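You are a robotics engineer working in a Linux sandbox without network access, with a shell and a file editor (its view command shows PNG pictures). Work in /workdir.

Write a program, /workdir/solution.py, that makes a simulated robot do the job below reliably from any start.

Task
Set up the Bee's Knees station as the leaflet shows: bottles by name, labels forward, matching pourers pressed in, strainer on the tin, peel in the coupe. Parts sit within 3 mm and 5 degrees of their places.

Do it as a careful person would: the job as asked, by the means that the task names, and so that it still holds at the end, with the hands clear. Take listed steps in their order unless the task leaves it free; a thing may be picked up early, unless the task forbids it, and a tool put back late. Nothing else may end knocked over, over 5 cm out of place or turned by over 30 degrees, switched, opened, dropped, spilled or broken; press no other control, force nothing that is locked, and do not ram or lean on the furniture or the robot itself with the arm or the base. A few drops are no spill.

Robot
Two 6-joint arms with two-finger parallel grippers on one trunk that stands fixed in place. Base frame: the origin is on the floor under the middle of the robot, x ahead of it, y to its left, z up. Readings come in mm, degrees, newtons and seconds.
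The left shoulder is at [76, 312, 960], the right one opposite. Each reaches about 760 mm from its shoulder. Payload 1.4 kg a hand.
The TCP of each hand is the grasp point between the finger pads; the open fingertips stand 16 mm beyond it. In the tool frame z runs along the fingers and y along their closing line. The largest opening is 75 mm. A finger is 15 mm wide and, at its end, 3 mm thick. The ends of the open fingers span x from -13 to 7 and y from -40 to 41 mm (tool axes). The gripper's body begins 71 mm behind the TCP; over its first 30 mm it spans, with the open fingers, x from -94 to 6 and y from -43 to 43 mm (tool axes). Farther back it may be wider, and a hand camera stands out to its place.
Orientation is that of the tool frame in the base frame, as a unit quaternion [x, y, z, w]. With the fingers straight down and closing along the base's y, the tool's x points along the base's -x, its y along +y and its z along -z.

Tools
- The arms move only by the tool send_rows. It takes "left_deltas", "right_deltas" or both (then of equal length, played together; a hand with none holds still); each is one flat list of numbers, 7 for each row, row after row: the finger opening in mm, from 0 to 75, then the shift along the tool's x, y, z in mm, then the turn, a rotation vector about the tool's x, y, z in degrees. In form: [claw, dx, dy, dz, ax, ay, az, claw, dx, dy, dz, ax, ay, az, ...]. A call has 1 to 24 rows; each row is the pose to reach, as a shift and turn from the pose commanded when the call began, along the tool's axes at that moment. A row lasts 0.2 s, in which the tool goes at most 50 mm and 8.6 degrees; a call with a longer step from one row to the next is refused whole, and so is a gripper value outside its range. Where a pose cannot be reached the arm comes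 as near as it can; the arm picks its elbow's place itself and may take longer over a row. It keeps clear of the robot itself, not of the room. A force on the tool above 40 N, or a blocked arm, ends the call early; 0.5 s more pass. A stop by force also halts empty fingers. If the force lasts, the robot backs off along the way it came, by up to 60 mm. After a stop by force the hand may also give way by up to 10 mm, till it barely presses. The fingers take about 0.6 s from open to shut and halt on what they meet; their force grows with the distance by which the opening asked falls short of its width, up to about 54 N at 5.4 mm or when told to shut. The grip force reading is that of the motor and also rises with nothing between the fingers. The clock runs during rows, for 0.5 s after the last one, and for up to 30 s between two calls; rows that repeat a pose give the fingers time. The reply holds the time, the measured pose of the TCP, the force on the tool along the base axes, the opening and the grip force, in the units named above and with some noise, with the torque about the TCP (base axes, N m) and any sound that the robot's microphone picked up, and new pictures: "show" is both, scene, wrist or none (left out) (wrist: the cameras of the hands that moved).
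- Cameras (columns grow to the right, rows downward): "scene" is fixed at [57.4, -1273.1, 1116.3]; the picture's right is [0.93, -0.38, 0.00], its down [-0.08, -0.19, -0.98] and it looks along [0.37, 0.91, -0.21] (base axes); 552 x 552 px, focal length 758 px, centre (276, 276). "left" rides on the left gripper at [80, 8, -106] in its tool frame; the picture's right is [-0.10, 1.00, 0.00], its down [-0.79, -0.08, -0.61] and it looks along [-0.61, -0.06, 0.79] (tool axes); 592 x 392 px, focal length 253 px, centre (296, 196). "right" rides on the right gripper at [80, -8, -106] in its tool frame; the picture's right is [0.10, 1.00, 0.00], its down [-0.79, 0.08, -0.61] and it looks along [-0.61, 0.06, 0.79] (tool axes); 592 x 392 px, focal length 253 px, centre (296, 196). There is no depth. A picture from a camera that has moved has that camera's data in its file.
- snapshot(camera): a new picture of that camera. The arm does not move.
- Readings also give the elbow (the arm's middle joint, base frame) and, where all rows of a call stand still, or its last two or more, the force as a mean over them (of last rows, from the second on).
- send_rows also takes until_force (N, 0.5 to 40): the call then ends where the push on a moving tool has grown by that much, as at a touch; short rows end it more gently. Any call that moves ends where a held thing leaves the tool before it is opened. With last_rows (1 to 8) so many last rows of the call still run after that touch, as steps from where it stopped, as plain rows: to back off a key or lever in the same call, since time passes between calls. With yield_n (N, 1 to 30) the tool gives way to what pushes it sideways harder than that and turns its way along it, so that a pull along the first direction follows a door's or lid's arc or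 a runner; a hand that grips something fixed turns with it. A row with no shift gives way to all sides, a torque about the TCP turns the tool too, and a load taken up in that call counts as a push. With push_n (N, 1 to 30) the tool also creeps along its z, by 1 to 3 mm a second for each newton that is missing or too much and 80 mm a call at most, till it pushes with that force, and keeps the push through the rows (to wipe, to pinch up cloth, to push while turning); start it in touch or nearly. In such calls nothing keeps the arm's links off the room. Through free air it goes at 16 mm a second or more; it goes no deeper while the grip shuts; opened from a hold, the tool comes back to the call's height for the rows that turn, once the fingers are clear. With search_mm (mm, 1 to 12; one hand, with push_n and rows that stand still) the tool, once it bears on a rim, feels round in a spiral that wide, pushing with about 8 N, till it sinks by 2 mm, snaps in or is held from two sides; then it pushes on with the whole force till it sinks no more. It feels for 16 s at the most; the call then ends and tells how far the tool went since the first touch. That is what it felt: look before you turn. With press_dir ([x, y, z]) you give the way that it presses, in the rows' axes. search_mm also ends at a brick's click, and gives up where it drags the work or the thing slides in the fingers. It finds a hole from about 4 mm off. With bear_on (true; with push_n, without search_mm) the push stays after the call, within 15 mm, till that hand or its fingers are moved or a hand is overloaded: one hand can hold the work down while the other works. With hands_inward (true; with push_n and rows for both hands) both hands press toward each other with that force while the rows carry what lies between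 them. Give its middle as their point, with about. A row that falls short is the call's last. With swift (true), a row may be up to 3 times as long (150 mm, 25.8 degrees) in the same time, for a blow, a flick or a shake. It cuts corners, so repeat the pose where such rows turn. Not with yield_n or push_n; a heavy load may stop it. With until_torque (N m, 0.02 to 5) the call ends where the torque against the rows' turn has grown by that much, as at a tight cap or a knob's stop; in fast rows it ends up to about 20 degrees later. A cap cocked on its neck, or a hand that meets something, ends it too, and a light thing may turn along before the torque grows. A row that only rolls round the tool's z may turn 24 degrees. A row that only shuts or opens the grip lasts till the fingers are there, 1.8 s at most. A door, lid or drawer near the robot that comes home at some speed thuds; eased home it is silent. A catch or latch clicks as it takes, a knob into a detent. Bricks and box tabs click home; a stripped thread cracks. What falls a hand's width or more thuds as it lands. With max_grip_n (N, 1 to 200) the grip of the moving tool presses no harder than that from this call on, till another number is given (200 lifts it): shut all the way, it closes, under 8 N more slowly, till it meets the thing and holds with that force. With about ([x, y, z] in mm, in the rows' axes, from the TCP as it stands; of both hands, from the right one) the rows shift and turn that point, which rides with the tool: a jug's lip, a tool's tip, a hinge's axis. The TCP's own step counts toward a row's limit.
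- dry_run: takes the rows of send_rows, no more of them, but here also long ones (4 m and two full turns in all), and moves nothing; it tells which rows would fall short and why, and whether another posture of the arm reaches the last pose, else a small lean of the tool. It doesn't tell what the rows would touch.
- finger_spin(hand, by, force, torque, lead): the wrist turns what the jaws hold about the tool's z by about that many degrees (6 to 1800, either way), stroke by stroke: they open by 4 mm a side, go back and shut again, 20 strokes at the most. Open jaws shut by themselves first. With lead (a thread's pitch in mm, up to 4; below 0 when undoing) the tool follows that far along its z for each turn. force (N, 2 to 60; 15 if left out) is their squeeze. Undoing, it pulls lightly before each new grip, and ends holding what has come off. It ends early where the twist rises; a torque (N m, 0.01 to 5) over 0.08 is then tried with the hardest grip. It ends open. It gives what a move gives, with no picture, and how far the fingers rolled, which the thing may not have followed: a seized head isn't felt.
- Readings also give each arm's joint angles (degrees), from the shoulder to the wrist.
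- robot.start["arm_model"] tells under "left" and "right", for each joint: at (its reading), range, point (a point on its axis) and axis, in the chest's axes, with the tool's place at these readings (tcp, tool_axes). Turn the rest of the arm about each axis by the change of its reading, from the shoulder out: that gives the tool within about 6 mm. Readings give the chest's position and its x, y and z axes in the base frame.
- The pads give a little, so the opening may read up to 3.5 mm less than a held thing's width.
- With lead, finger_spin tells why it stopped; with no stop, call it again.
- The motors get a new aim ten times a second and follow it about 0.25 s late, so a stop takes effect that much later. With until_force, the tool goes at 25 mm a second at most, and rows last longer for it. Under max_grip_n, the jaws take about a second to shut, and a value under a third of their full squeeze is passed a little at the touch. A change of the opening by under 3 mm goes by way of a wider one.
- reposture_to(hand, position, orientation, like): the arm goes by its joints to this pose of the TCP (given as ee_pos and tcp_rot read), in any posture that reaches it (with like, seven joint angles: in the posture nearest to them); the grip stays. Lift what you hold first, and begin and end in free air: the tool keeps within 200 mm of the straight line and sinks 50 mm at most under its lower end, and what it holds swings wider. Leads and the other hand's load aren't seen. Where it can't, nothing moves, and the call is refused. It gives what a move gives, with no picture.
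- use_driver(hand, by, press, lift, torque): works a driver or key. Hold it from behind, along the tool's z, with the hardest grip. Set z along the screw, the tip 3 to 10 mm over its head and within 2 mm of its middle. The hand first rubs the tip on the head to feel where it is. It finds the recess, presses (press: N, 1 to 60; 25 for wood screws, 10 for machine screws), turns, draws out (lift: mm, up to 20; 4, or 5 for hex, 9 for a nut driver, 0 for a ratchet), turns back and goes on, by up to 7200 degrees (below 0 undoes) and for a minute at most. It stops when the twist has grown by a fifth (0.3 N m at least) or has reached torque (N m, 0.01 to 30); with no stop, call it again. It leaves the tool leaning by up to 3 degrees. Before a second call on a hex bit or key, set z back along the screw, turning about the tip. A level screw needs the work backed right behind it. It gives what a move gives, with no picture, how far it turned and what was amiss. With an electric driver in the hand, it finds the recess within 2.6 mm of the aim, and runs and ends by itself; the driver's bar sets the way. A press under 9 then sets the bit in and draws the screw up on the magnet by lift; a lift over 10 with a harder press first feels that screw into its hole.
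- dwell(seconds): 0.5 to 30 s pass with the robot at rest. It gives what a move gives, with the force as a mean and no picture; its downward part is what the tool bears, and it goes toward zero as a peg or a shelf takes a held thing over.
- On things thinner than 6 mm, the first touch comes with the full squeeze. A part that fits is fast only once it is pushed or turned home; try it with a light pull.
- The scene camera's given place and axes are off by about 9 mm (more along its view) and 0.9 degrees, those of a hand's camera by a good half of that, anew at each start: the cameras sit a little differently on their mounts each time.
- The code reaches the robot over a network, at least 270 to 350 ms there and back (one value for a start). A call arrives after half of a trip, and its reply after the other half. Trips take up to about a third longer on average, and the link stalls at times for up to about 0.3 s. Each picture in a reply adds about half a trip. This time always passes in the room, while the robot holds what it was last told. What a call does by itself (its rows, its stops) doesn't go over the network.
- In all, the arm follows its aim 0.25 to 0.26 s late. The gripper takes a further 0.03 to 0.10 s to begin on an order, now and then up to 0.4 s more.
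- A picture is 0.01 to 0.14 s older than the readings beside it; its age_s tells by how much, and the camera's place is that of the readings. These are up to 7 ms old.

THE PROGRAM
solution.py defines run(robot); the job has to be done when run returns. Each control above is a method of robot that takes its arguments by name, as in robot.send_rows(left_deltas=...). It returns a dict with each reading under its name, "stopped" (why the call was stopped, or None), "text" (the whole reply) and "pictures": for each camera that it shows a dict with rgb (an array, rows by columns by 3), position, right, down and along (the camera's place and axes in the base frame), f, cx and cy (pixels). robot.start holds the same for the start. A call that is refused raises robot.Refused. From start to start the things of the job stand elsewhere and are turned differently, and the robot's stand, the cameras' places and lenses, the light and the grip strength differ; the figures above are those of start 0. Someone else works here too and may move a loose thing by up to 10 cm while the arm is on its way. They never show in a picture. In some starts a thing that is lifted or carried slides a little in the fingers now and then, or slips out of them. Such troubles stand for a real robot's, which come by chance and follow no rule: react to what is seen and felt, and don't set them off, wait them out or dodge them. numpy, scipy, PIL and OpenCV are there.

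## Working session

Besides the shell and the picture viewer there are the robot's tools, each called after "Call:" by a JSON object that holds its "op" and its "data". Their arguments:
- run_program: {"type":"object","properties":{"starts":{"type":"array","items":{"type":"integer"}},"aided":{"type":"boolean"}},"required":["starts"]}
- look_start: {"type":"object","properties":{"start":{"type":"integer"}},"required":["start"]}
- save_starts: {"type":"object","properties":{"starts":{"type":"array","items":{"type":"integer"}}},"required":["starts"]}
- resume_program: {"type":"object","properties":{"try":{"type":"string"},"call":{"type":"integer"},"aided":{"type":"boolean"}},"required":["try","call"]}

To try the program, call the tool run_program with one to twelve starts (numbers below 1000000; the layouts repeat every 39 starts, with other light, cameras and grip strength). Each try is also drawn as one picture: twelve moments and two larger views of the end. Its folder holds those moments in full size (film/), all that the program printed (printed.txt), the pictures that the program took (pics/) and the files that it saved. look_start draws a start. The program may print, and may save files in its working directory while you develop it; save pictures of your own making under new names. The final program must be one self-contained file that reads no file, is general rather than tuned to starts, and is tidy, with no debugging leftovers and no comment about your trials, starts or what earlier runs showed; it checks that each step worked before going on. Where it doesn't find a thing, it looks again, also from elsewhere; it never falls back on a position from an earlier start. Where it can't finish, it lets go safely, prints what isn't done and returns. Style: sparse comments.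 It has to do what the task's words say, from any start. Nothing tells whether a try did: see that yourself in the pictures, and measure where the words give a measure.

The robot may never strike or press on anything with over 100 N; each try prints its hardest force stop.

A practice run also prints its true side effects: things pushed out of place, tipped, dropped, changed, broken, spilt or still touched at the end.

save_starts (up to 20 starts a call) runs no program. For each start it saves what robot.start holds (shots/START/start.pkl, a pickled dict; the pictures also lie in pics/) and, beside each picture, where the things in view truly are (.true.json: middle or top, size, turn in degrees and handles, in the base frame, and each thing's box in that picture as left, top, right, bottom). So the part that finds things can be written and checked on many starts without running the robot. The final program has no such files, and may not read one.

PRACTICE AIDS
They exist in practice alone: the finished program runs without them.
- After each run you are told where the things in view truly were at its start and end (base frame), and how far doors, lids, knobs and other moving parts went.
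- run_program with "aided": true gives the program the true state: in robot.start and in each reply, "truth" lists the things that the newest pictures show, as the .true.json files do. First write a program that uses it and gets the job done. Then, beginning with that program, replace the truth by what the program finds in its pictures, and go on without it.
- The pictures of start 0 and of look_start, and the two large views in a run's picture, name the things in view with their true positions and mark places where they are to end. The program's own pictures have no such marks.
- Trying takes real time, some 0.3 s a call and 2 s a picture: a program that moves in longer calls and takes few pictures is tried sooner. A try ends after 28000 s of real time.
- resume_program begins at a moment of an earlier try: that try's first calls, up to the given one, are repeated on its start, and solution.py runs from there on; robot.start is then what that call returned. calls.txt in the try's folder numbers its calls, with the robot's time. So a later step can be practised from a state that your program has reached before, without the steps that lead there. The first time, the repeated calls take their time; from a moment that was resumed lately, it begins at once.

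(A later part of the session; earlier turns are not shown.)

View /workdir/runs/046_start1014/film.png

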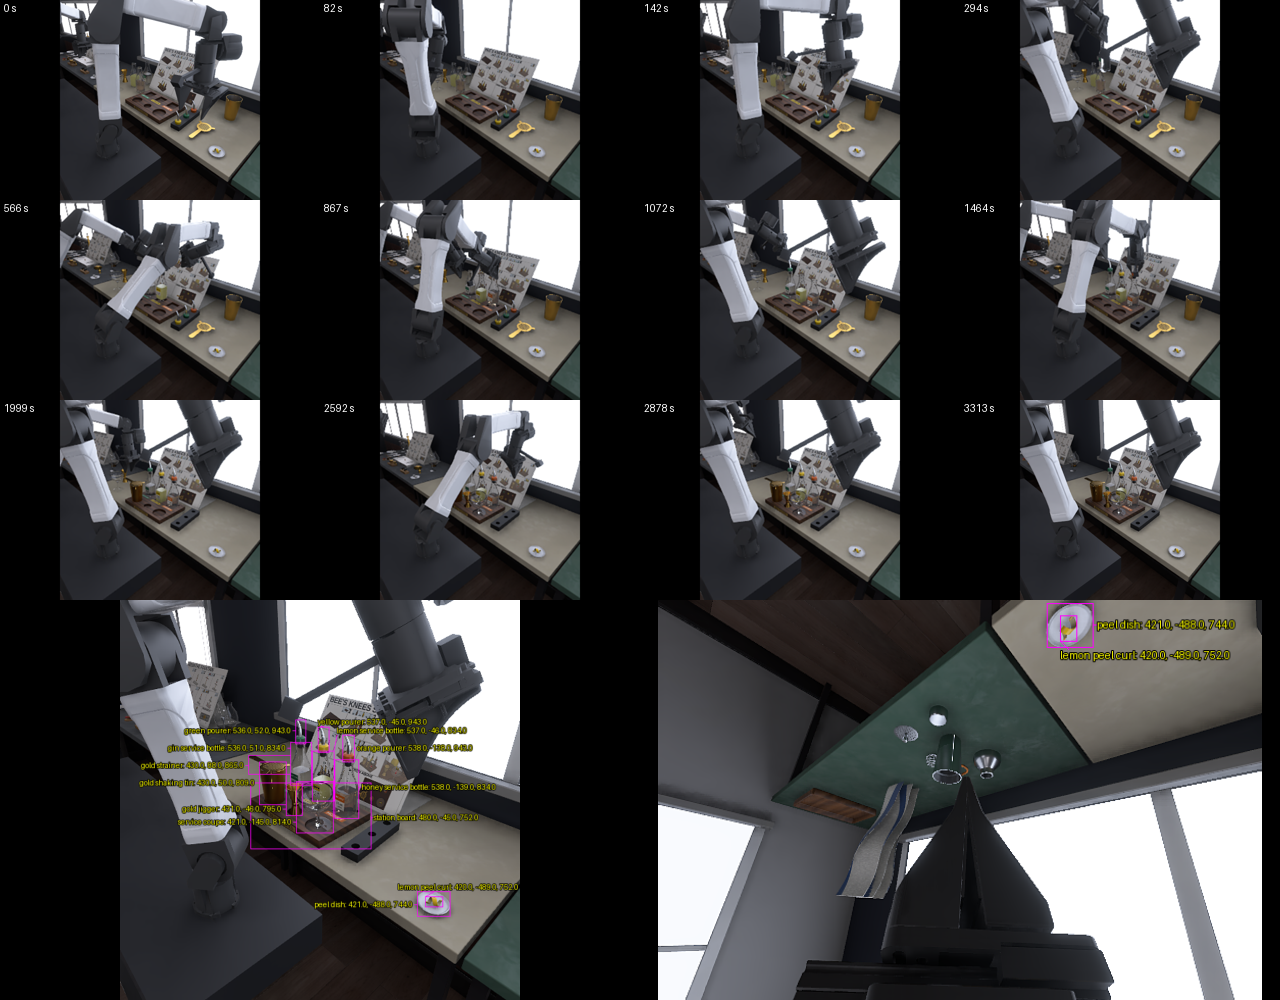

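```bash
cd /workdir; ls runs | tail -12; ls runs/046_start1027; ls runs/046_start1027/pics | wc -l; cat runs/046_start1027/printed.txt; echo; cat runs/046_start1014/printed.txt; tail -3 runs/046_start1027/calls.txt; wc -l src/*.py
```

```text
044_start48
045_start60
046_start1014
046_start1015
046_start1017
046_start1019
046_start1021
046_start1022
046_start1024
046_start1025
046_start1027
046_start1028
calls.txt
film
film.png
pics
printed.txt
solution.py
666
Stopped: the coupe is not to be found.
Not in place: coupe, peel.

Stopped: the coupe is not to be found.
Not in place: coupe, peel.
1704 3192.0 s dwell
1705 3192.3 s snapshot
1706 3202.3 s send_rows
   166 src/arm.py
    97 src/body.py
    81 src/dev.py
     6 src/devnote.py
    43 src/explore1.py
    50 src/explore2.py
    72 src/explore3.py
    26 src/explore4.py
   249 src/find.py
   177 src/geo.py
   222 src/handle.py
    70 src/kin.py
   261 src/scene.py
   501 src/shapes.py
   204 src/station.py
   213 src/vision.py
   187 src/watch.py
     6 src/x_scan.py
     6 src/x_survey.py
    21 src/x_trunk.py
  2658 total
```

```bash
cd /workdir; cat src/handle.py
```

```text
from find import *
# ---------------------------------------------------------------- handling things


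def about(T, point, *sigmas):
    """The covariance of a pose that is loose by sigmas, along its own axes, about one of its points."""
    L = lever(T[:3, 3] - apply(T, point)) @ np.kron(np.eye(2), T[:3, :3])
    return L @ spread(*sigmas) @ L.T


def sliding(arm):
    """The covariance of a held thing that may have slid between the pads."""
    tool = arm.tool()
    L = lever(arm.held.pose[:3, 3] - tool[:3, 3]) @ np.kron(np.eye(2), tool[:3, :3])
    return L @ spread(5, 0, 5, 0, 7, 0) @ L.T


class Handler(Finder):
    """Takes things up and sets them down by what the cameras see."""
    SIDEWAYS = np.array([1, 1, 0, 1, 1, 1])

    def refit(self, thing, views, shift, lean, turn, point=None, least=0.22):
        """Fits a thing near its supposed pose, or farther off where that suits the views clearly better."""
        shape, others = thing.shape, self.known(thing)
        point, turn = shape.middle if point is None else point, np.array([turn, 3.0]) * (not shape.round)
        cov = about(thing.pose, point, shift, shift, shift, *lean * shape.wobble, turn[0])
        slid = next((sliding(arm) for arm in self.arms if arm.held is thing), spread(2 * shift, 2 * shift, 0, 0, 0, 0))
        wide = 3 * cov + slid + about(thing.pose, point, 0, 0, 0, 0, 0, turn[1])
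        fit, far = (best_fit(shape, thing.pose, c, views, others) for c in (cov, wide))
        note("  refit", thing.name, fit.seen, fit.quality, fit.completeness(), offset(thing.pose, fit.pose), "far", far.evidence / (fit.evidence + 1e-6))
        if far.evidence > 1.08 * fit.evidence + 4:
            fit = far
            note("  FAR", fit.quality, fit.completeness(), offset(thing.pose, fit.pose))
        if fit.quality < least:
            raise Trouble(f"the {thing.name} is not where it was")
        thing.pose = fit.pose

    def find_spout(self, thing, views):
        shape, others = thing.shape, self.known(thing)
        fits = [Fit(shape, T, about(T, shape.spot, 1, 1, 1, 3, 3, 12), views, others) for T in thing.pose @ TURNS[::3]]
        note("  spout", [(round(f.evidence), round(yaw_of(inv(thing.pose) @ f.pose))) for f in fits])
        thing.pose = max(fits, key=lambda f: f.evidence).pose

    def inspect(self, thing):
        """Measures a thing from close by."""
        arm = self.nearest_arm(thing.middle())
        views = self.close_views(arm, thing, thing.pose)
        thing.doubt = 2.0
        self.refit(thing, views, 3, 2, 10, least=0.25)
        if isinstance(thing.shape, Pourer):
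            self.find_spout(thing, views)
        if isinstance(thing.shape, Bottle):
            self.seek_label(arm, thing, views)
        thing.pose = thing.shape.settle(thing.pose)
        if lean_of(thing.pose) < 1:
            self.refit(thing, views, 1, 0.2, 4)
            thing.pose = thing.shape.settle(thing.pose)
        height = apply(thing.pose, thing.shape.skin())[:, 2].min() - TABLE
        if height < 2:
            thing.pose = raised(thing.pose, -height)
        thing.doubt = -0.5
        self.hazards.pop(thing, None)

    def sight(self, arm, thing, *slack):
        """Fits a thing as the arm's own camera sees it, free of the arm's errors."""
        view = self.look(arm)
        view.pose, view.cov = arm.tool() @ arm.mount(), np.zeros((6, 6))
        arm.carry()
        self.refit(thing, [view], *slack, arm.grasp.pose[:3, 3], 0.25 * 0.87 ** len(thing.shunned))

    def rehold(self, arm):
        """Takes over where the held thing was seen to sit in the hand."""
        arm.hold = inv(arm.tool()) @ arm.held.pose
        slid = offset(arm.grasp.pose, inv(arm.hold)) / (1, 1, 1, *arm.held.shape.wobble, 1)
        note("  slid", slid)
        if norm(slid) > 12:
            raise Slip(f"the {arm.held.name} slid in the fingers")

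    def grip(self, arm, thing, grasp):
        shape, G = thing.shape, grasp.pose
        self.make_way(arm)
        arm.claw, arm.grasp = grasp.opening, grasp
        self.go(arm, [arm.solve(backed(thing.pose @ G, shape.approach))[0]])
        self.sight(arm, thing, 3, 0.3, 0.7)
        if self.hazards:
            raise Trouble("something has been moved")
        arm.near = shape
        arm.step(backed(thing.pose @ G, 42))
        arm.step(backed(thing.pose @ G, 24))
        self.sight(arm, thing, 1.5, 0.2, 0.7)
        for back in (12, 5):
            arm.step(backed(thing.pose @ G, back))
        arm.glide(thing.pose @ G, 1.3)
        # The arm creeps on for a moment, and would roll the thing if a finger touched it by then.
        arm.set_claw(grasp.width + 5.5)
        arm.set_claw(0.0, max_grip_n=shape.squeeze)
        note(" gripped", arm.width, grasp.width)
        if abs(arm.width - grasp.width) > 5 or arm.width < 0.4 * grasp.width:
            raise Trouble(f"the fingers missed the {thing.name}")
        arm.held, arm.hold, arm.load, arm.source = thing, inv(arm.tool()) @ thing.pose, shape.mass, thing.pose
        arm.hold[1, 3] -= apply(arm.hold, G[:3, 3])[1]
        arm.carry()

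    def lift(self, arm):
        thing, T = arm.held, arm.target
        for height in (6, 16, thing.shape.lift):
            if arm.step(raised(T, height))[2] > 16:
                thing.fast = True
                arm.step(T)
                self.let_go(arm)
                raise Trouble(f"the {thing.name} is fast")
        arm.near = None
        self.sight(arm, thing, 1.0, 0.3, 0.7)
        self.rehold(arm)

    def observe(self, arm, base, place):
        """Learns from the other hand's camera where the thing in a hand is over its place."""
        thing, watcher, views = arm.held, self.other(arm), []
        skin = thing.shape.skin()
        skin = skin[skin[:, 2] < 85][::2]
        points = np.vstack([apply(thing.pose, skin), apply(raised(place, thing.shape.hover - 6), skin * (1, 1, 0))])

        def dislike(toward, q):
            used = unit(np.array([(view.pose[:3, 3] - place[:3, 3]) * (1, 1, 0) for view in views] + [UP]))
            return 2 * np.abs(toward[:, 2] - 0.5) + 2.5 * np.abs(unit(toward * (1, 1, 0)) @ used.T).max(1) ** 2

        for _ in range(3):
            with contextlib.suppress(Trouble):
                views.append(self.register(watcher, self.look_at(watcher, points, 140, dislike, [thing])))
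        views.append(self.look(arm))
        if base is not self.board:
            self.refit(base, views, 1.0, 0.2, 0.5, least=0.18)
            for view in views:
                self.pin(view, base)
        self.refit(thing, views, 1.5, 1.0, 0.6, inv(arm.hold)[:3, 3])
        self.rehold(arm)

    def sink(self, arm, place, rim, end):
        """Lowers a held thing to a height over its place, or till it stalls under a light push; gives its height."""
        push, miss = 0.0, np.zeros(6)
        for _ in range(40):
            before = arm.height_over(place)
            if before < end or push > arm.held.shape.push:
                break
            above = before > rim - 1.5
            pace = 4.0 if not above else 0.0 if rim and rim + 1 < before < rim + 4 and norm(miss[:2]) > 0.8 else 2.0
            miss = arm.move_held(raised(place, before - pace), self.SIDEWAYS * above, push)
            sunk = before - arm.height_over(place)
            push = 1.3 * push + 0.3 if sunk < 0.2 * pace else 0.5 * push if sunk > pace + 1 else push
        note(" down", arm.height_over(place))
        return arm.height_over(place)

    def press(self, arm, place):
        """Turns a pourer that sits loose in its bottle to its heading, pushes it home and tries it with a pull."""
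        thing, arm.sounds = arm.held, ""
        place = nudge(thing.pose, offset(thing.pose, place) * (0, 0, 0, 0, 0, 1))
        for push in (0.0, 0.0, 0.0, 2.0, 4.0, 6.0, 8.0, 11.0):
            if push < 5 or "snap" not in arm.sounds:
                arm.move_held(raised(place, arm.height_over(place)), self.SIDEWAYS, push)
                note(" pressed", push, arm.height_over(place), arm.sounds)
        arm.move_held(place, np.zeros(6), -2.5)
        note(" pulled", arm.height_over(place))
        thing.fast = "snap" in arm.sounds and arm.height_over(place) < 4.5
        self.let_go(arm)

    def insert(self, arm, base, place):
        """Makes one try at lowering the held thing into its seat; tells whether it is in."""
        thing, shape, seat = arm.held, arm.held.shape, place[:3, 3] - base.pose[:3, 3]
        arm.glide(raised(place, shape.hover) @ inv(arm.hold), 2.0, arm.hold[:3, 3])
        self.observe(arm, base, place)
        place[:3, 3] = base.pose[:3, 3] + seat
        if norm(offset(thing.pose, raised(place, shape.hover))) > 7:
            return False
        arm.glide(raised(place, shape.depth + 6) @ inv(arm.hold), 1.2, arm.hold[:3, 3])
        if not shape.depth:
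            arm.glide(raised(place, 1.0) @ inv(arm.hold), 0.8, arm.hold[:3, 3])
            return True
        end = 8.5 if isinstance(base.shape, Bottle) else 0.5
        return self.sink(arm, place, shape.depth, end) < max(shape.depth - 6, 4)

    def put(self, arm, base, place):
        """Sets the held thing down, on the table or in its seat on a base, and lets go."""
        thing, shape, place = arm.held, arm.held.shape, place.copy()
        self.make_way(arm)
        self.go(arm, [arm.solve(raised(place, shape.lift) @ inv(arm.hold))[0]])
        arm.near, arm.sounds = shape, ""
        if base is None:
            with contextlib.suppress(Trouble):
                self.sight(arm, thing, 1.0, 0.3, 0.7)
                arm.hold = inv(arm.tool()) @ thing.pose
            arm.glide(raised(place, 8) @ inv(arm.hold), 2.0, arm.hold[:3, 3])
            self.sink(arm, place, 0.0, -3.0)
            return self.let_go(arm)
        for _ in range(6):
            try:
                if self.insert(arm, base, place):
                    break
            except Slip:
                raise
            except Trouble as trouble:
                note(" again:", trouble)
                if "snap" in arm.sounds:
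                    break
                arm.step(raised(place, shape.lift) @ inv(arm.hold))
        else:
            raise Trouble(f"the {thing.name} does not go into its place")
        try:
            self.let_go(arm)
        finally:
            thing.fast = "snap" in arm.sounds

    def let_go(self, arm):
        arm.target = arm.tool()
        for share in (0.5, 0.0) if arm.load > 0.1 else (0.0,):
            arm.load, arm.lag = share * arm.load, share * arm.lag
            with contextlib.suppress(Trouble):
                arm.step(arm.target, np.zeros(6))
        arm.held = None
        arm.set_claw(arm.grasp.opening)
        self.make_way(arm)
        shape, arm.near = arm.near, None
        arm.step(backed(arm.target, shape.approach))
```

```bash
cd /workdir; cat src/station.py
```

```text
from handle import *
# ---------------------------------------------------------------- the job


class Station(Handler):
    BOTTLES = ("gin bottle", "lemon bottle", "honey bottle")
    POURERS = ("green pourer", "yellow pourer", "orange pourer")
    ORDER = BOTTLES + POURERS + ("tin", "strainer", "jigger", "coupe", "peel")

    def __init__(self, robot):
        shapes = {
            "board": Board(), "leaflet": Leaflet(), "holder": Holder(), "tin": Tin(), "jigger": Jigger(),
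            "strainer": Strainer(), "dish": Dish(), "coupe": Coupe(),
            "gin bottle": Bottle((-0.35, 0.14), (-0.03, -0.05)), "lemon bottle": Bottle((0.11, 0.9), (-0.05, 0.2)),
            "honey bottle": Bottle((0.41, 0.25), (0.13, 0.07)),
            "green pourer": Pourer(158, 0.4), "yellow pourer": Pourer(50, 0.7), "orange pourer": Pourer(16, 0.6),
            "peel": Peel()}
        super().__init__(robot, [Thing(name, shape) for name, shape in shapes.items()])
        seats = {"strainer": ("tin", (0, 0, 110), 180), "peel": ("coupe", (0, 0, 71), 0)}
        for x, bottle, pourer, tool in zip(Board.COLUMNS, self.BOTTLES, self.POURERS, ("tin", "jigger", "coupe")):
            seats[bottle] = "board", (x, Board.BACK, Board.FLOOR), 0
            seats[pourer] = bottle, (0, 0, Bottle.HEIGHT - Pourer.PLUG), 0
            seats[tool] = "board", (x, Board.FRONT, Board.FLOOR), 0
        self.seats = {self.things[name]: (self.things[seats[name][0]], *seats[name][1:]) for name in self.ORDER}
        self.done = []

    def todo(self):
        return [thing for thing in self.seats if thing not in self.done]

    def goals(self, thing):
        base, at, yaw = self.seats[thing]
        yaw += yaw_of(self.board.pose + base.pose * (not base.shape.round))
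        turns = TURNS if thing.shape.round else TURNS[::18] if isinstance(thing.shape, Peel) else TURNS[:1]
        return pose(base.pose[:3, 3] + self.board.pose[:3, :3] @ at, rot("z", yaw)) @ turns

    def stops(self, thing):
        """A pourer or the strainer can also wait in its own seat, turned any way."""
        base = self.seats[thing][0]
        ready = isinstance(thing.shape, (Pourer, Strainer)) and base in self.done
        return super().stops(thing, [(self.goals(thing)[0], base, 0.0)] * ready)

    def in_place(self, thing, share=1.0):
        """Tells whether a thing is within that share of its tolerance."""
        middle = pose(thing.shape.middle)
        miss = offset(thing.pose @ middle, self.goals(thing) @ middle)
        lean, turn = thing.shape.wobble.max(), np.inf if thing.shape.round else 1
        miss = miss[np.abs(miss[:, 5]).argmin()] / (1, 1, 1, lean, lean, turn)
        note(" in place?", thing.name, miss)
        if isinstance(thing.shape, Pourer) and not thing.fast:
            return False
        return norm(miss[:2]) < share * thing.shape.slack and abs(miss[2]) < 3.5 and norm(miss[3:]) < share * 5

    def transfer(self, move):
        thing, arm, grasp, place, _ = move
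        note("MOVE", thing.name, arm.hand, grasp.pose[:3, 3], lean_of(grasp.pose), "to", place[:3, 3], yaw_of(place))
        thing.shunned.append((arm, grasp))
        loose = isinstance(thing.shape, Pourer) and norm(offset(thing.pose, self.goals(thing)[0])) < 8
        self.grip(arm, thing, grasp)
        if loose:
            self.press(arm, self.goals(thing)[0])
        else:
            self.lift(arm)
            self.put(arm, self.base_under(thing, place), place)
        thing.shunned.pop()

    def base_under(self, thing, place):
        if norm((place - self.goals(thing)[0])[:3, 3]) < 10:
            return self.seats[thing][0]
        if isinstance(thing.shape, Pourer) and lean_of(place) < 4 and place[2, 3] > TABLE + 3:
            return self.things["holder"]
        return None

    def free_hands(self):
        """Sets down what a hand still holds and draws the hands back, after a step went wrong."""
        for arm in self.arms:
            if arm.dropped:
                self.let_fall(arm.dropped)
                arm.dropped = None
            if arm.held:
                thing, arm.grasp = arm.held, arm.grasp._replace(pose=inv(arm.hold))
                if arm.near:
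                    arm.near = None
                    arm.step(raised(arm.tool(), thing.shape.hover))
                groups = [(arm.source[None], 0.0), *self.stops(thing)]
                places = np.vstack([group for group, _ in groups])
                costs = np.concatenate([[cost] * len(group) for group, cost in groups])
                costs += self.ease(arm, thing, grasp_table((places @ arm.grasp.pose, *arm.grasp[1:])))
                place = places[(costs + norm((places - thing.pose)[:, :3, 3]) / 300).argmin()]
                note("SET DOWN", thing.name, place[:3, 3])
                self.put(arm, self.base_under(thing, place), place)
            elif arm.near:
                self.let_go(arm)

    def locate(self, thing):
        """Measures a thing, and looks for it if it is not where it was."""
        if thing is self.board:
            thing.doubt = -0.5
            return self.find_board(self.nearest_arm(thing.middle()))
        try:
            self.inspect(thing)
        except Trouble as trouble:
            note("REFIND", trouble)
            levels = [TABLE, TABLE + Board.TOP] + ([self.goals(thing)[0, 2, 3]] if thing in self.seats else [])
            self.refind(thing, levels)
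            self.inspect(thing)

    def settle_doubts(self):
        for thing in self.things.values():
            if thing.doubt > 1 or thing in self.hazards:
                note("DOUBT", thing.name, thing.doubt)
                self.locate(thing)
                if thing in self.done and not self.in_place(thing):
                    self.done.remove(thing)

    def make_room(self, thing):
        """Moves away a neighbour that keeps the hands from a thing."""
        for other in sorted(self.todo(), key=lambda t: norm(t.middle() - thing.middle()))[1:5]:
            T, other.pose = other.pose, raised(other.pose, -TABLE)
            helps = self.next_move(thing, self.goals(thing)).cost < np.inf
            other.pose = T
            far = [group for group, _ in self.stops(other) if norm((group[0] - thing.pose)[:3, 3]) > 160]
            if helps and far:
                self.locate(other)
                move = self.next_move(other, np.vstack(far))
                if move.cost < np.inf:
                    self.transfer(move)
                    return self.locate(other)
        raise Trouble(f"no grasp takes the {thing.name} to its place")

    def bring(self, thing):
        """Moves a thing till it is seen in its place."""
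        trouble = Trouble(f"the {thing.name} does not stay in its place")
        for attempt in range(13):
            try:
                self.free_hands()
                self.locate(thing)
                laden = any(self.seats[other][0] is thing for other in self.done)
                if self.in_place(thing, 0.5 + 0.04 * attempt) or thing.fast or laden:
                    return self.done.append(thing)
                if attempt == 12:
                    break
                self.settle_doubts()
                move = self.next_move(thing, self.goals(thing))
                if move.cost < np.inf:
                    self.transfer(move)
                else:
                    self.make_room(thing)
            except Lost:
                raise
            except FAULTS as error:
                note("TROUBLE", error)
                trouble = error
        raise trouble

    def next_thing(self):
        """The leaflet leaves the order free only among the bottles and among the pourers."""
        todo = self.todo()
        alike = [thing for thing in todo if type(thing.shape) is type(todo[0].shape)]
        return next((t for t in alike if len(alike) > 1 and self.next_move(t, self.goals(t)).cost < np.inf), todo[0])

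    def review(self):
        """Looks over the finished station and takes back what is no longer in its place."""
        cells = np.vstack([apply(thing.pose, thing.shape.skin()[::8]) for thing in self.done])
        views = [view for arm in self.arms for view in self.scan(arm, cells, 3)]
        for thing in self.done:
            before = thing.pose
            try:
                self.refit(thing, self.best_views(thing, before, views), 1.5, 1, 3, least=0.0)
            except Trouble:
                thing.doubt = 2.0
            if not self.in_place(thing):
                thing.doubt = 2.0
            thing.pose = before
        self.settle_doubts()

    def work(self):
        self.find_leaflet(self.calibrate())
        self.survey()
        self.carry_on()

    def carry_on(self):
        for _ in range(2):
            if self.todo():
                while self.todo():
                    self.bring(self.next_thing())
                self.review()

    def withdraw(self):
        for arm in self.arms * 3:
            with contextlib.suppress(*FAULTS):
                self.free_hands()
                self.park(arm)


def run(robot):
    station = Station(robot)
    try:
        station.work()
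    except FAULTS as trouble:
        note("STOPPED", repr(trouble))
        print(f"Stopped: {trouble}.")
    station.withdraw()
    amiss = [thing.name for thing in station.seats if thing not in station.done or not station.in_place(thing)]
    print(f"Not in place: {', '.join(amiss)}." if amiss else "The station is set up.")
```

```bash
cd /workdir; cat src/find.py
```

```text
from watch import *
# ---------------------------------------------------------------- finding things

CELL = 2.5


def outline_votes(views, corner, size, z):
    """Edges that the views see in a level plane, as complex numbers of twice their normal's angle."""
    votes, count = 0.0, 2.0
    for view in views:
        image, seen = (view.from_above(a, corner - CELL / 4, CELL / 2, 2 * size, z) for a in (view.image, view.open))
        gx, gy = (cv2.Sobel(image, -1, k, 1 - k, scale=1 / 8) for k in (0, 1))
        xx, yy, xy = (cv2.transform(a * b, np.ones((1, 3))) for a, b in ((gx, gx), (gy, gy), (gx, gy)))
        votes += cv2.resize(np.dstack([xx - yy, 2 * xy]) * (seen / (xx + yy + 50))[..., None], size[::-1])
        count += seen[::2, ::2]
    return cv2.GaussianBlur(votes, (0, 0), 0.6) @ (1, 1j) / np.sqrt(count)


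def peaks(score, count):
    tops = np.argwhere((score == ndimage.maximum_filter(score, 9)) & (score > 0))
    return [tuple(top) for top in tops[np.argsort(-score[tuple(tops.T)])[:count]]]


def outline_guesses(stance, views, corner, size, level):
    rest, (P, _, out), period = stance
    votes = np.fft.fft2(outline_votes(views, corner, size, level + P[0, 2]))
    yaws = np.arange(0, period, 6) if np.ptp(norm(P)) > 1 else [0]
    scores = []
    for yaw in yaws:
        stamp, cells = np.zeros(votes.shape, complex), np.int32(np.round(P @ rot("z", yaw).T / CELL))
        np.add.at(stamp, (cells[:, 0], cells[:, 1]), np.exp(2j * (bearing(out) + yaw) * RAD))
        scores.append(np.fft.ifft2(votes * np.fft.fft2(stamp).conj()).real)
    best, tops = np.argmax(scores, 0), peaks(np.max(scores, 0), 40)
    return [pose([*corner + CELL * np.array(at), level], rot("z", yaws[best[at]])) @ rest for at in tops]


def colour_guesses(shape, views, corner, size, level):
    (wanted, full, blur), zs, score = shape.colour, level + np.arange(12, 45, 5), 0.0
    for view in views:
        hue, saturation, value = cv2.split(cv2.cvtColor(view.image / 255, cv2.COLOR_RGB2HSV))
        like = np.exp(-((hue - wanted) * full ** 2 / 4.5) ** 4) * (saturation > 0.62 * full) * (value > 0.12)
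        blob = (cv2.GaussianBlur(like, (0, 0), blur) - cv2.blur(like, (int(16 * blur),) * 2) - 0.12) * view.open
        score += np.dstack([view.from_above(blob, corner, CELL, size, z) for z in zs])
    return [pose(np.r_[corner + (CELL * i, CELL * j), zs[k]] - shape.spot) for i, j, k in peaks(score - 0.2, 40)]


def tint(view, T, patch, ground, things):
    """The colour of a patch against that of another, as log ratios of red to green and of green to blue."""
    logs = []
    for points in (apply(T, patch), apply(T, ground)):
        seen = view.shows(points, things)
        if seen.mean() < 0.6:
            return None
        logs.append(np.log(np.median(view.colours(points[seen]), 0) + 5))
    return np.diff(logs[1] - logs[0])


class Finder(Watch):
    """Finds the things with the hand cameras and keeps track of them."""
    SURE, DOUBT = 0.31, 0.18

    def best_views(self, thing, T, views, count=4):
        skin, others = apply(T, thing.shape.skin()[::2]), self.known(thing)
        worth = np.array([v.shows(skin, others).mean() ** 2 / norm(v.pose[:3, 3] - skin.mean(0)) for v in views])
        return [views[i] for i in np.argsort(-worth)[:count] if worth[i] > 0.2 * worth.max()]

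    def vacant(self, thing, T):
        foot = [(0, 0, 6)] if lean_of(T) < 45 else []
        core = apply(T, [thing.shape.middle, *foot] if thing.shape.outline else [thing.shape.spot])
        return self.over_table(core).all() and self.gaps(core, 0.0, self.known(thing), TABLE).min() > 2

    def trials(self, thing, guess, views):
        """Fits from a guess, for the ways in which the thing may be turned there."""
        shape, others = thing.shape, self.known(thing)
        if lean_of(guess) > 45:
            middle = apply(guess, shape.middle)
            for T, pitch in itertools.product(pose(middle) @ TURNS[::18] @ pose(-middle) @ guess, (0, 10, -10)):
                # With a pitch, one end is propped on something.
                T = pose(middle + abs(pitch) * UP, rotvec(pitch * np.cross(T[:3, 2], UP))) @ pose(-middle) @ T
                L, sigmas = lever(T[:3, 3] - middle), (5, 5, 5) if pitch else (0.7, 0.3, 0.3)
                yield best_fit(shape, T, L @ spread(6, 6, *sigmas, 6) @ L.T, views, others)
            return
        if shape.outline:
            turn = 0 if shape.round else 12 if isinstance(shape, Bottle) else 4
            for yaw in (0, 30, 60) if isinstance(shape, Bottle) else (0,):
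                yield Fit(shape, guess @ pose(R=rot("z", yaw)), spread(3, 3, 0.7, 0.3, 0.3, turn), views, others)
            return
        shifts, upright = RNG.normal(size=(150, 6)) * (2, 2, 3, 0, 0, 0), TURNS[:shape.period // 10:3]
        for turns, sigmas, count in ((upright, (1.5, 1.5, 15), 2), (shape.tumbled(), (12, 12, 12), 6)):
            poses = guess @ turns
            traces = ([Trace(view, shape, T, np.zeros((6, 6)), (), 14) for view in views[:3]] for T in poses)
            scores = [np.max(sum(t.agreement(shifts, 1.5) for t in group if len(t.weight))) for group in traces]
            for T in poses[np.argsort(scores)[::-1][:count]]:
                L = lever(T[:3, 3] - apply(T, shape.spot))
                cov = L @ spread(2.5, 2.5, 4, *sigmas) @ L.T
                fit = Fit(shape, Fit(shape, T, cov, views, others).pose, cov, views, others)
                yield fit
                if fit.quality > (0.42 if isinstance(shape, Pourer) else self.SURE) and fit.completeness() > 0.2:
                    return

    def close_views(self, arm, thing, T):
        """Views of a thing at T from different sides, first from those that show best how it is turned."""
        points, views = apply(T, thing.shape.skin()[::2]), []

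        def dislike(toward, q):
            used = unit(np.array([view.pose[:3, 3] for view in views] + [-1e4 * UP]) - points.mean(0))
            flat = np.maximum((1 - toward[:, 2]) / (1 - thing.shape.steep), 1)
            return 1.5 * flat - distance.cdist(toward, used).min(1).clip(0, 0.9) - 1.5 * toward @ T[:3, :3] @ front

        for front in (thing.shape.fronts + [(0, 0, 0)] * 3)[:4]:
            views.append(self.register(arm, self.look_at(arm, points, 170, dislike, [thing])))
        return views

    def nearest_arm(self, point):
        arm = self.arms[int(point[1] < 0)]
        self.make_way(arm)
        return arm

    def guesses(self, thing, *where):
        """Lists of likely poses, best first, for each way of resting. Only a thing gone astray may have toppled."""
        dish = self.things["dish"].pose
        for stance in itertools.islice(thing.shape.stances(), None if self.hazards else 1):
            poses = outline_guesses(stance, *where) if thing.shape.outline else colour_guesses(thing.shape, *where)
            if isinstance(thing.shape, Peel) and dish is not None:
                poses.sort(key=lambda T: norm((T - dish)[:3, 3]) > 30)
            yield [T for T in poses if self.vacant(thing, T)]

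    def search(self, thing, views, centre, reach, level=TABLE, count=1):
        """Fits of a thing that rests at a level within reach of a centre. Doubtful ones get a closer look."""
        lists, fits = self.guesses(thing, views, centre[:2] - reach, np.int32(np.multiply(reach, 2 / CELL)), level), []
        for rank, guess in (pair for poses in lists for pair in enumerate(poses[:count + 4])):
            if len(fits) == count:
                break
            if any(norm(offset(guess, f.pose)[:3]) < 45 for f in fits):
                continue
            for again in (False, True):
                fit = max(self.trials(thing, guess, self.best_views(thing, guess, views)), key=lambda f: f.evidence)
                note("  search", thing.name, fit.pose[:3, 3], yaw_of(fit.pose), lean_of(fit.pose), "q", fit.quality, fit.completeness(), fit.evidence, fit.seen, len(fit.traces))
                sure = self.SURE * (0.8 if again and lean_of(guess) > 45 else 1.0)
                whole = fit.completeness() > max(self.DOUBT, 0.7 * fit.quality * isinstance(thing.shape, Peel))
                if fit.quality > sure and whole and len(fit.traces) > 2 and fit.seen > 100:
                    fits.append(fit)
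                    break
                if again or rank >= count and fit.quality + fit.completeness() < 2.2 * self.DOUBT:
                    break
                with contextlib.suppress(Trouble):
                    views += self.close_views(self.nearest_arm(guess[:3, 3]), thing, fit.pose)
        return fits

    def find_leaflet(self, views):
        leaflet = self.things["leaflet"]
        guesses = self.board.pose @ pose(np.column_stack(grid(np.arange(-120, 121, 60), 230, 0)))
        for arm in self.arms * 2:
            fits = [Fit(leaflet.shape, T, spread(15, 25, 0.5, 0.2, 0.2, 4), views, [self.board]) for T in guesses]
            fit = max(fits, key=lambda f: f.evidence)
            note("  leaflet", [(round(f.evidence), round(f.quality, 2)) for f in fits])
            if fit.quality > 0.4:
                leaflet.pose = fit.pose
                return
            views = views[-6:] + self.scan(arm, guesses[:, :3, 3] + leaflet.shape.middle, 4)
        raise Lost("the leaflet is not to be seen")

    def read_label(self, thing, views):
        """Weighs which face of a bottle bears its label, and turns the bottle's frame to suit."""
        shape, others = thing.shape, self.known(thing)
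        band, paper = (np.column_stack(grid(np.arange(-14, 15, 4), -shape.FACE, z))
                       for z in ((59, 62, 66, 70), (34, 40, 46, 52)))
        for k, view in itertools.product(range(4), views):
            T = thing.pose @ TURNS[9 * k]
            if unit(apply(inv(T), view.pose[:3, 3]) - band.mean(0))[1] < -0.25:
                seen = tint(view, T, band, paper, others)
                if seen is not None:
                    shape.faces[k] += np.clip((norm(seen) - norm(seen - shape.ink)) / norm(shape.ink) * 2 + 0.4, -1, 2)
        k = shape.faces.argmax()
        thing.pose, shape.faces = thing.pose @ TURNS[9 * k], np.roll(shape.faces, -k).clip(-3, 4)

    def seek_label(self, arm, thing, views):
        """Adds views of more faces of a bottle till the label is seen or only one face is left for it."""
        self.read_label(thing, views)
        for _ in range(4):
            faces = thing.shape.faces
            normals = -(thing.pose @ TURNS[::9])[faces > -1.5, :3, 1]
            note("  faces", faces)
            if faces[0] > 2 or len(normals) < 2:
                return
            shot = self.look_at(arm, apply(thing.pose, ring(26, 52)[0]), 200,
                                lambda toward, q: -6 * (toward @ normals.T).clip(0.2, 0.6).sum(1), [thing])
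            views.append(self.register(arm, shot))
            self.read_label(thing, views[-1:])

    def name_bottles(self, bottles, fits, views):
        liquid, table = np.vstack([ring(8, z, 8)[0] for z in (10, 25, 40)]), ring(55, 0)[0]
        misfit = np.zeros((len(fits), len(bottles)))
        for row, fit in zip(misfit, fits):
            tints = [tint(trace.view, fit.pose, liquid, table, self.known()) for trace in fit.traces]
            tints = [t for t in tints if t is not None]
            row += [norm(np.mean(tints, 0) - b.shape.liquid) if tints else 0.1 for b in bottles]
        note("  bottles", misfit.round(2).tolist())
        for i, j in zip(*linear_sum_assignment(misfit)):
            bottles[j].pose = fits[i].pose
        for bottle in bottles:
            if bottle.pose is not None:
                self.read_label(bottle, views)

    def find(self, things, views, *where):
        bottles = [t for t in things if isinstance(t.shape, Bottle)]
        for thing in things:
            if thing not in bottles:
                thing.pose = next((fit.pose for fit in self.search(thing, views, *where)), None)
        if bottles:
            for bottle in bottles:
                bottle.shape.faces[:] = 0
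            self.name_bottles(bottles, self.search(bottles[0], views, *where, count=len(bottles)), views)

    def missing(self):
        return [thing for thing in self.things.values() if thing.pose is None]

    def survey(self):
        """Looks over the table on both sides of the board till nothing is missing."""
        views, frame = [], self.things["leaflet"].pose
        for nearest in (150, 270, 90, 210):
            for arm in self.arms[::-1]:
                cells = grid(-(nearest + np.arange(0, 301, 60)) * SIDE[arm.hand], np.arange(-360, 61, 60), (10, 150))
                cells = apply(frame, np.column_stack(cells))
                views = views[-20:] + self.scan(arm, cells[self.gaps(cells, 0.0, self.known(), 0.0) > 15], 7)
            self.find(self.missing(), views, apply(frame, (0, -170, 0)), (320, 600))
            if not self.missing():
                self.floor = TABLE
                return
        raise Lost(f"the {self.missing()[0].name} is not to be found")

    def refind(self, thing, levels):
        """Looks for a thing round the place where it was, then all over the table."""
        before, centre = thing.pose, thing.middle()
        self.keep_off(thing)
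        heights = TABLE + thing.shape.half[2] * np.array([0.5, 2])
        cells = np.column_stack(grid(*np.arange(-105, 106, 42) + centre[:2, None], heights))
        views = self.scan(self.nearest_arm(centre), cells[self.gaps(cells, 0.0, self.known(), 0.0) > 0], 6)
        try:
            thing.pose = None
            for level in levels:
                if thing.pose is None:
                    self.find([thing], views, centre, (190, 190), level)
            if thing.pose is None:
                self.survey()
        finally:
            if thing.pose is None:
                thing.pose = before
        note("  refound", thing.name, offset(before, thing.pose))
```

```bash
cd /workdir; sed -n 1,200p src/shapes.py; grep -n "class " src/shapes.py
```

```text
from geo import *
# ---------------------------------------------------------------- shapes

Grasp = namedtuple("Grasp", "pose opening width cost")
ANY, LIGHTER = np.zeros(3), np.ones(3) / 3
AROUND = np.arange(0.0, 360, 10)


def edge_rows(points, normals, contrast=ANY, weight=1.0):
    """Edge points: place, normal of the sight plane, colour change along it (zero for any), weight."""
    n = len(points)
    return np.c_[points, unit(normals), np.broadcast_to(contrast, (n, 3)), np.broadcast_to(weight, n)]


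def crease(curve, eye, contrast=ANY, weight=1.0, facing=(-2, 2), radius=0.0):
    """Edges of a curve where it faces the eye that much; with a radius, one side of a tube around it."""
    P, along, out = curve
    ray = unit(eye - P)
    m = unit(np.cross(along, ray))
    m *= np.where((m * out).sum(1) < 0, -1.0, 1.0)[:, None]
    face = (ray * out).sum(1)
    return edge_rows(P + np.reshape(radius, (-1, 1)) * m, m, contrast, weight)[(face > facing[0]) & (face < facing[1])]


def tube(curve, eye, radius, weight=1.0, facing=(-2, 2)):
    return np.vstack([crease(curve, eye, ANY, weight, facing, s * radius) for s in (1, -1)])


def brim(curve, eye, radius):
    """The rim of an opaque vessel, of which only the near side shows from below."""
    return tube(curve, eye, radius, 0.7, (-2 if eye[2] > curve[0][0, 2] else 0, 2))


def squircle(angle, p):
    """Support distance and point, at a normal's angle, of a unit section that is round for p = 2, square for 1."""
    u = np.stack([np.cos(angle), np.sin(angle)], -1)
    p = np.broadcast_to(p, np.shape(angle))[..., None]
    s = (np.abs(u) ** p).sum(-1, keepdims=True) ** (1 / p)
    return s[..., 0], np.sign(u) * (np.abs(u) / s) ** (p - 1)


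def ring(r, z, n=32, centre=(0, 0), p=2.0, inward=False):
    a = (np.arange(n) + 0.5) * 2 * np.pi / n
    u = np.c_[np.cos(a), np.sin(a), np.zeros(n)]
    out = unit(np.sign(u) * np.abs(u) ** (1 / (p - 1)))
    P = np.c_[r * squircle(bearing(out) * RAD, p)[1] + centre, np.full(n, z)]
    return P, np.cross(UP, out), -out if inward else out


def strokes(corners, normal=UP, step=8.0, closed=True):
    """Points along a polygon that runs counterclockwise about the normal."""
    corners, parts = np.array(corners, float), []
    for a, b in zip(corners, np.roll(corners, -1, 0) if closed else corners[1:]):
        n = max(2, round(norm(b - a) / step))
        parts.append(np.c_[a + np.outer((np.arange(n) + 0.7) / (n + 0.4), b - a), np.tile(unit(b - a), (n, 1))])
    parts = np.vstack(parts)
    return parts[:, :3], parts[:, 3:], np.cross(parts[:, 3:], normal)


def oblong(x, y, a, b, z, step=8.0, inward=False):
    return strokes([(x - a, y - b, z), (x + a, y - b, z), (x + a, y + b, z), (x - a, y + b, z)],
                   -UP if inward else UP, step)


def contour(profile, heights, eye, contrast=ANY, weight=1.0):
    """Silhouette of a turned profile of rows (r, z) or (r, z, p)."""
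    profile, z = np.array(profile, float), np.tile(heights, 2).astype(float)
    side = np.repeat([1.0, -1.0], len(heights))

    def section(angle, at):
        r = np.interp(at, profile[:, 1], profile[:, 0])
        s, xy = squircle(angle, np.interp(at, profile[:, 1], profile[:, 2]) if profile.shape[1] > 2 else 2.0)
        return r * s, r[:, None] * xy

    toward = bearing(eye) * RAD
    angle = toward + side * np.pi / 2
    for _ in range(3 if profile.shape[1] > 2 else 1):
        high, low = section(angle, z + 1)[0], section(angle, z - 1)[0]
        slope = (high - low) / 2
        cos = ((high + low) / 2 + slope * (eye[2] - z)) / max(norm(eye[:2]), 1e-3)
        angle = toward + side * np.arccos(np.clip(cos, -1, 1))
    rows = edge_rows(np.c_[section(angle, z)[1], z], np.c_[np.cos(angle), np.sin(angle), -slope], contrast, weight)
    return rows[np.abs(cos) < 0.9]


def past_disc(rows, eye, r, z):
    """The edge points that a level disc does not hide."""
    share = (z - rows[:, 2]) / (eye[2] - rows[:, 2] + 1e-9)
    return rows[(share < 1e-3) | (share > 1) | (norm(rows[:, :2] + share[:, None] * (eye[:2] - rows[:, :2])) > r)]


def box_gap(p, centre, half):
    d = np.abs(p - centre) - half
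    return norm(np.maximum(d, 0)) + np.minimum(np.maximum(np.maximum(d[..., 0], d[..., 1]), d[..., -1]), 0)


class Turned:
    """Signed distance to an outline of rows (r, z) that is turned about z."""

    def __init__(self, outline):
        inside = np.zeros((800, 300), np.uint8)
        cv2.fillPoly(inside, [np.int32(np.round((np.array(outline)[:, :2] + (0, 100)) * 2))], 1)
        self.table = (cv2.distanceTransform(1 - inside, cv2.DIST_L2, 0)
                      - cv2.distanceTransform(inside, cv2.DIST_L2, 0)) / 2

    def __call__(self, p):
        r, z = np.hypot(p[..., 0], p[..., 1]) * 2 + 0.5, p[..., 2] * 2 + 200.5
        return self.table[np.clip(z, 0, 799).astype(int), np.minimum(r, 299).astype(int)]


def hollow(profile, wall, floor):
    return [(0, 0)] + profile + [(r - wall, z) for r, z in profile[::-1] if z > floor] + [(0, floor)]


def pinches(heading, tilt, lowest, x=0.0, aside=0.0, bank=0.0, pad=(0, 0, 9)):
    """Tool poses with the pads over (x, 0), or aside of it along the closing line, and the fingertips that low."""
    R = aim(heading, tilt, bank)
    T = pose(np.c_[x - aside * np.sin(heading * RAD), aside * np.cos(heading * RAD), 0 * heading], R) @ inv(pose(pad))
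    T[:, 2, 3] += lowest - apply(T, [(8.5, 0, 16.5), (-6.5, 0, 16.5)])[..., 2].min(1)
    return T


def from_side(headings, z, tilts=np.r_[-110:-69:10, 60:111:10], pad=(1, 0, 9)):
    """Tool poses that take a shape round its axis at a height, as suits one that lies."""
    return pose(z * UP, aim(*grid(headings, tilts))) @ inv(pose(pad))


def grasp_table(*families):
    """One Grasp of arrays, from families of (tool poses, opening, width held, costs)."""
    rows = [(poses, *(np.full(len(poses), value, float) for value in rest)) for poses, *rest in families]
    return Grasp(*map(np.concatenate, zip(*rows)))


def select(grasps, index):
    return Grasp(*(column[index] for column in grasps))


class Shape:
    """A rigid part whose origin is the middle of its foot. It gives edges(eye), gap(points) and grasps()."""
    bounds = ((0, 0, 0), (0, 0, 0))
    round, topples, period = False, False, 360
    outline, size_error = None, 0.006
    mass, squeeze, push = 0.0, 25, 3.0
    approach, lift, hover, depth = 60.0, 32.0, 22.0, 14.0
    steep, fronts, slack, wobble = 0.5, [], 6.0, np.ones(2)

    def __init__(self):
        low, high = np.array(self.bounds, float)
        self.middle, self.half = (low + high) / 2, (high - low) / 2
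        self.skin_points = None

    def skin(self):
        """Points all over the surface."""
        if self.skin_points is None:
            p = np.stack(grid(*[np.arange(a, b + 0.1, 1.5) for a, b in zip(*self.bounds)]), 1)
            p = p[np.abs(self.gap(p)) < 1.0]
            p = p[np.argsort(-norm(p - self.middle))]
            self.skin_points = p[np.unique(np.floor(p / 13), axis=0, return_index=True)[1]]
        return self.skin_points

    def turn(self, T, R):
        """Turns a pose about the shape's middle."""
        return T @ pose(self.middle, R) @ pose(-self.middle)

    def settle(self, T):
        """A nearly upright pose is taken to be upright."""
        return T if lean_of(T) > 4 else self.turn(T, T[:3, :3].T @ rot("z", yaw_of(T)))

    def stances(self):
        """The poses in which the shape can rest over the origin, each with its outline and that outline's period."""
        yield np.eye(4), self.outline, self.period
        if self.topples:
            r, z = np.array(self.PROFILE).T[:2]
            slope = np.arctan2(r - r[0], z)[z > z[-1] / 3].max()
            T = pose([-self.middle[2], 0, r[0] * np.cos(slope)], rot("y", 90 - slope / RAD))
            side = np.c_[z - self.middle[2], -r, np.full(len(r), apply(T, self.middle)[2])]
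            yield T, strokes(np.vstack([side, side[::-1] * (1, -1, 1)])), 360


class ShutFingers(Shape):
    size_error = 0.0
    OUTLINE = np.array([(8.9, 1.05, 15), (8.9, 3.7, 0), (8.9, 6.2, -14), (8.9, 11.05, -26), (8.9, 16.25, -38)])

    def edges(self, eye):
        sides = [strokes(self.OUTLINE * (1, s, 1), (-s, 0, 0), 4, False) for s in (1, -1)]
        return np.vstack([crease(side, eye, weight=0.3) for side in sides])


class Board(Shape):
    bounds = ((-150, -100, 0), (150, 100, 24))
    TOP, FLOOR, BACK, FRONT, PLATES = 24.0, 10.0, 56.0, -50.0, 12.0
    COLUMNS, RADII = (-95.0, 0.0, 95.0), (30.1, 21.3, 35.3)
    INKS = ((0.6, -0.6, 0.0), (-0.3, -0.4, 0.5), (-0.6, 0.0, 0.4))
    outline, size_error = oblong(0, 0, 150, 100, TOP, 12), 0.0

    def __init__(self):
        super().__init__()
        self.curves = [(self.outline, LIGHTER, 1.0, (-2, 0)), (self.outline, -LIGHTER, 1.0, (0.15, 2)),
                       (oblong(0, 0, 150, 100, 0, 12), LIGHTER, 0.7, (0.15, 2))]
        for z, contrast, weight in ((self.TOP, -LIGHTER, 1.0), (self.FLOOR, LIGHTER, 0.4)):
97:class Turned:
138:class Shape:
180:class ShutFingers(Shape):
189:class Board(Shape):
218:class Holder(Shape):
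232:class Leaflet(Shape):
249:class Bottle(Shape):
291:class Pourer(Shape):
349:class Tin(Shape):
369:class Jigger(Shape):
389:class Coupe(Shape):
411:class Strainer(Shape):
443:class Dish(Shape):
454:class Peel(Shape):
```

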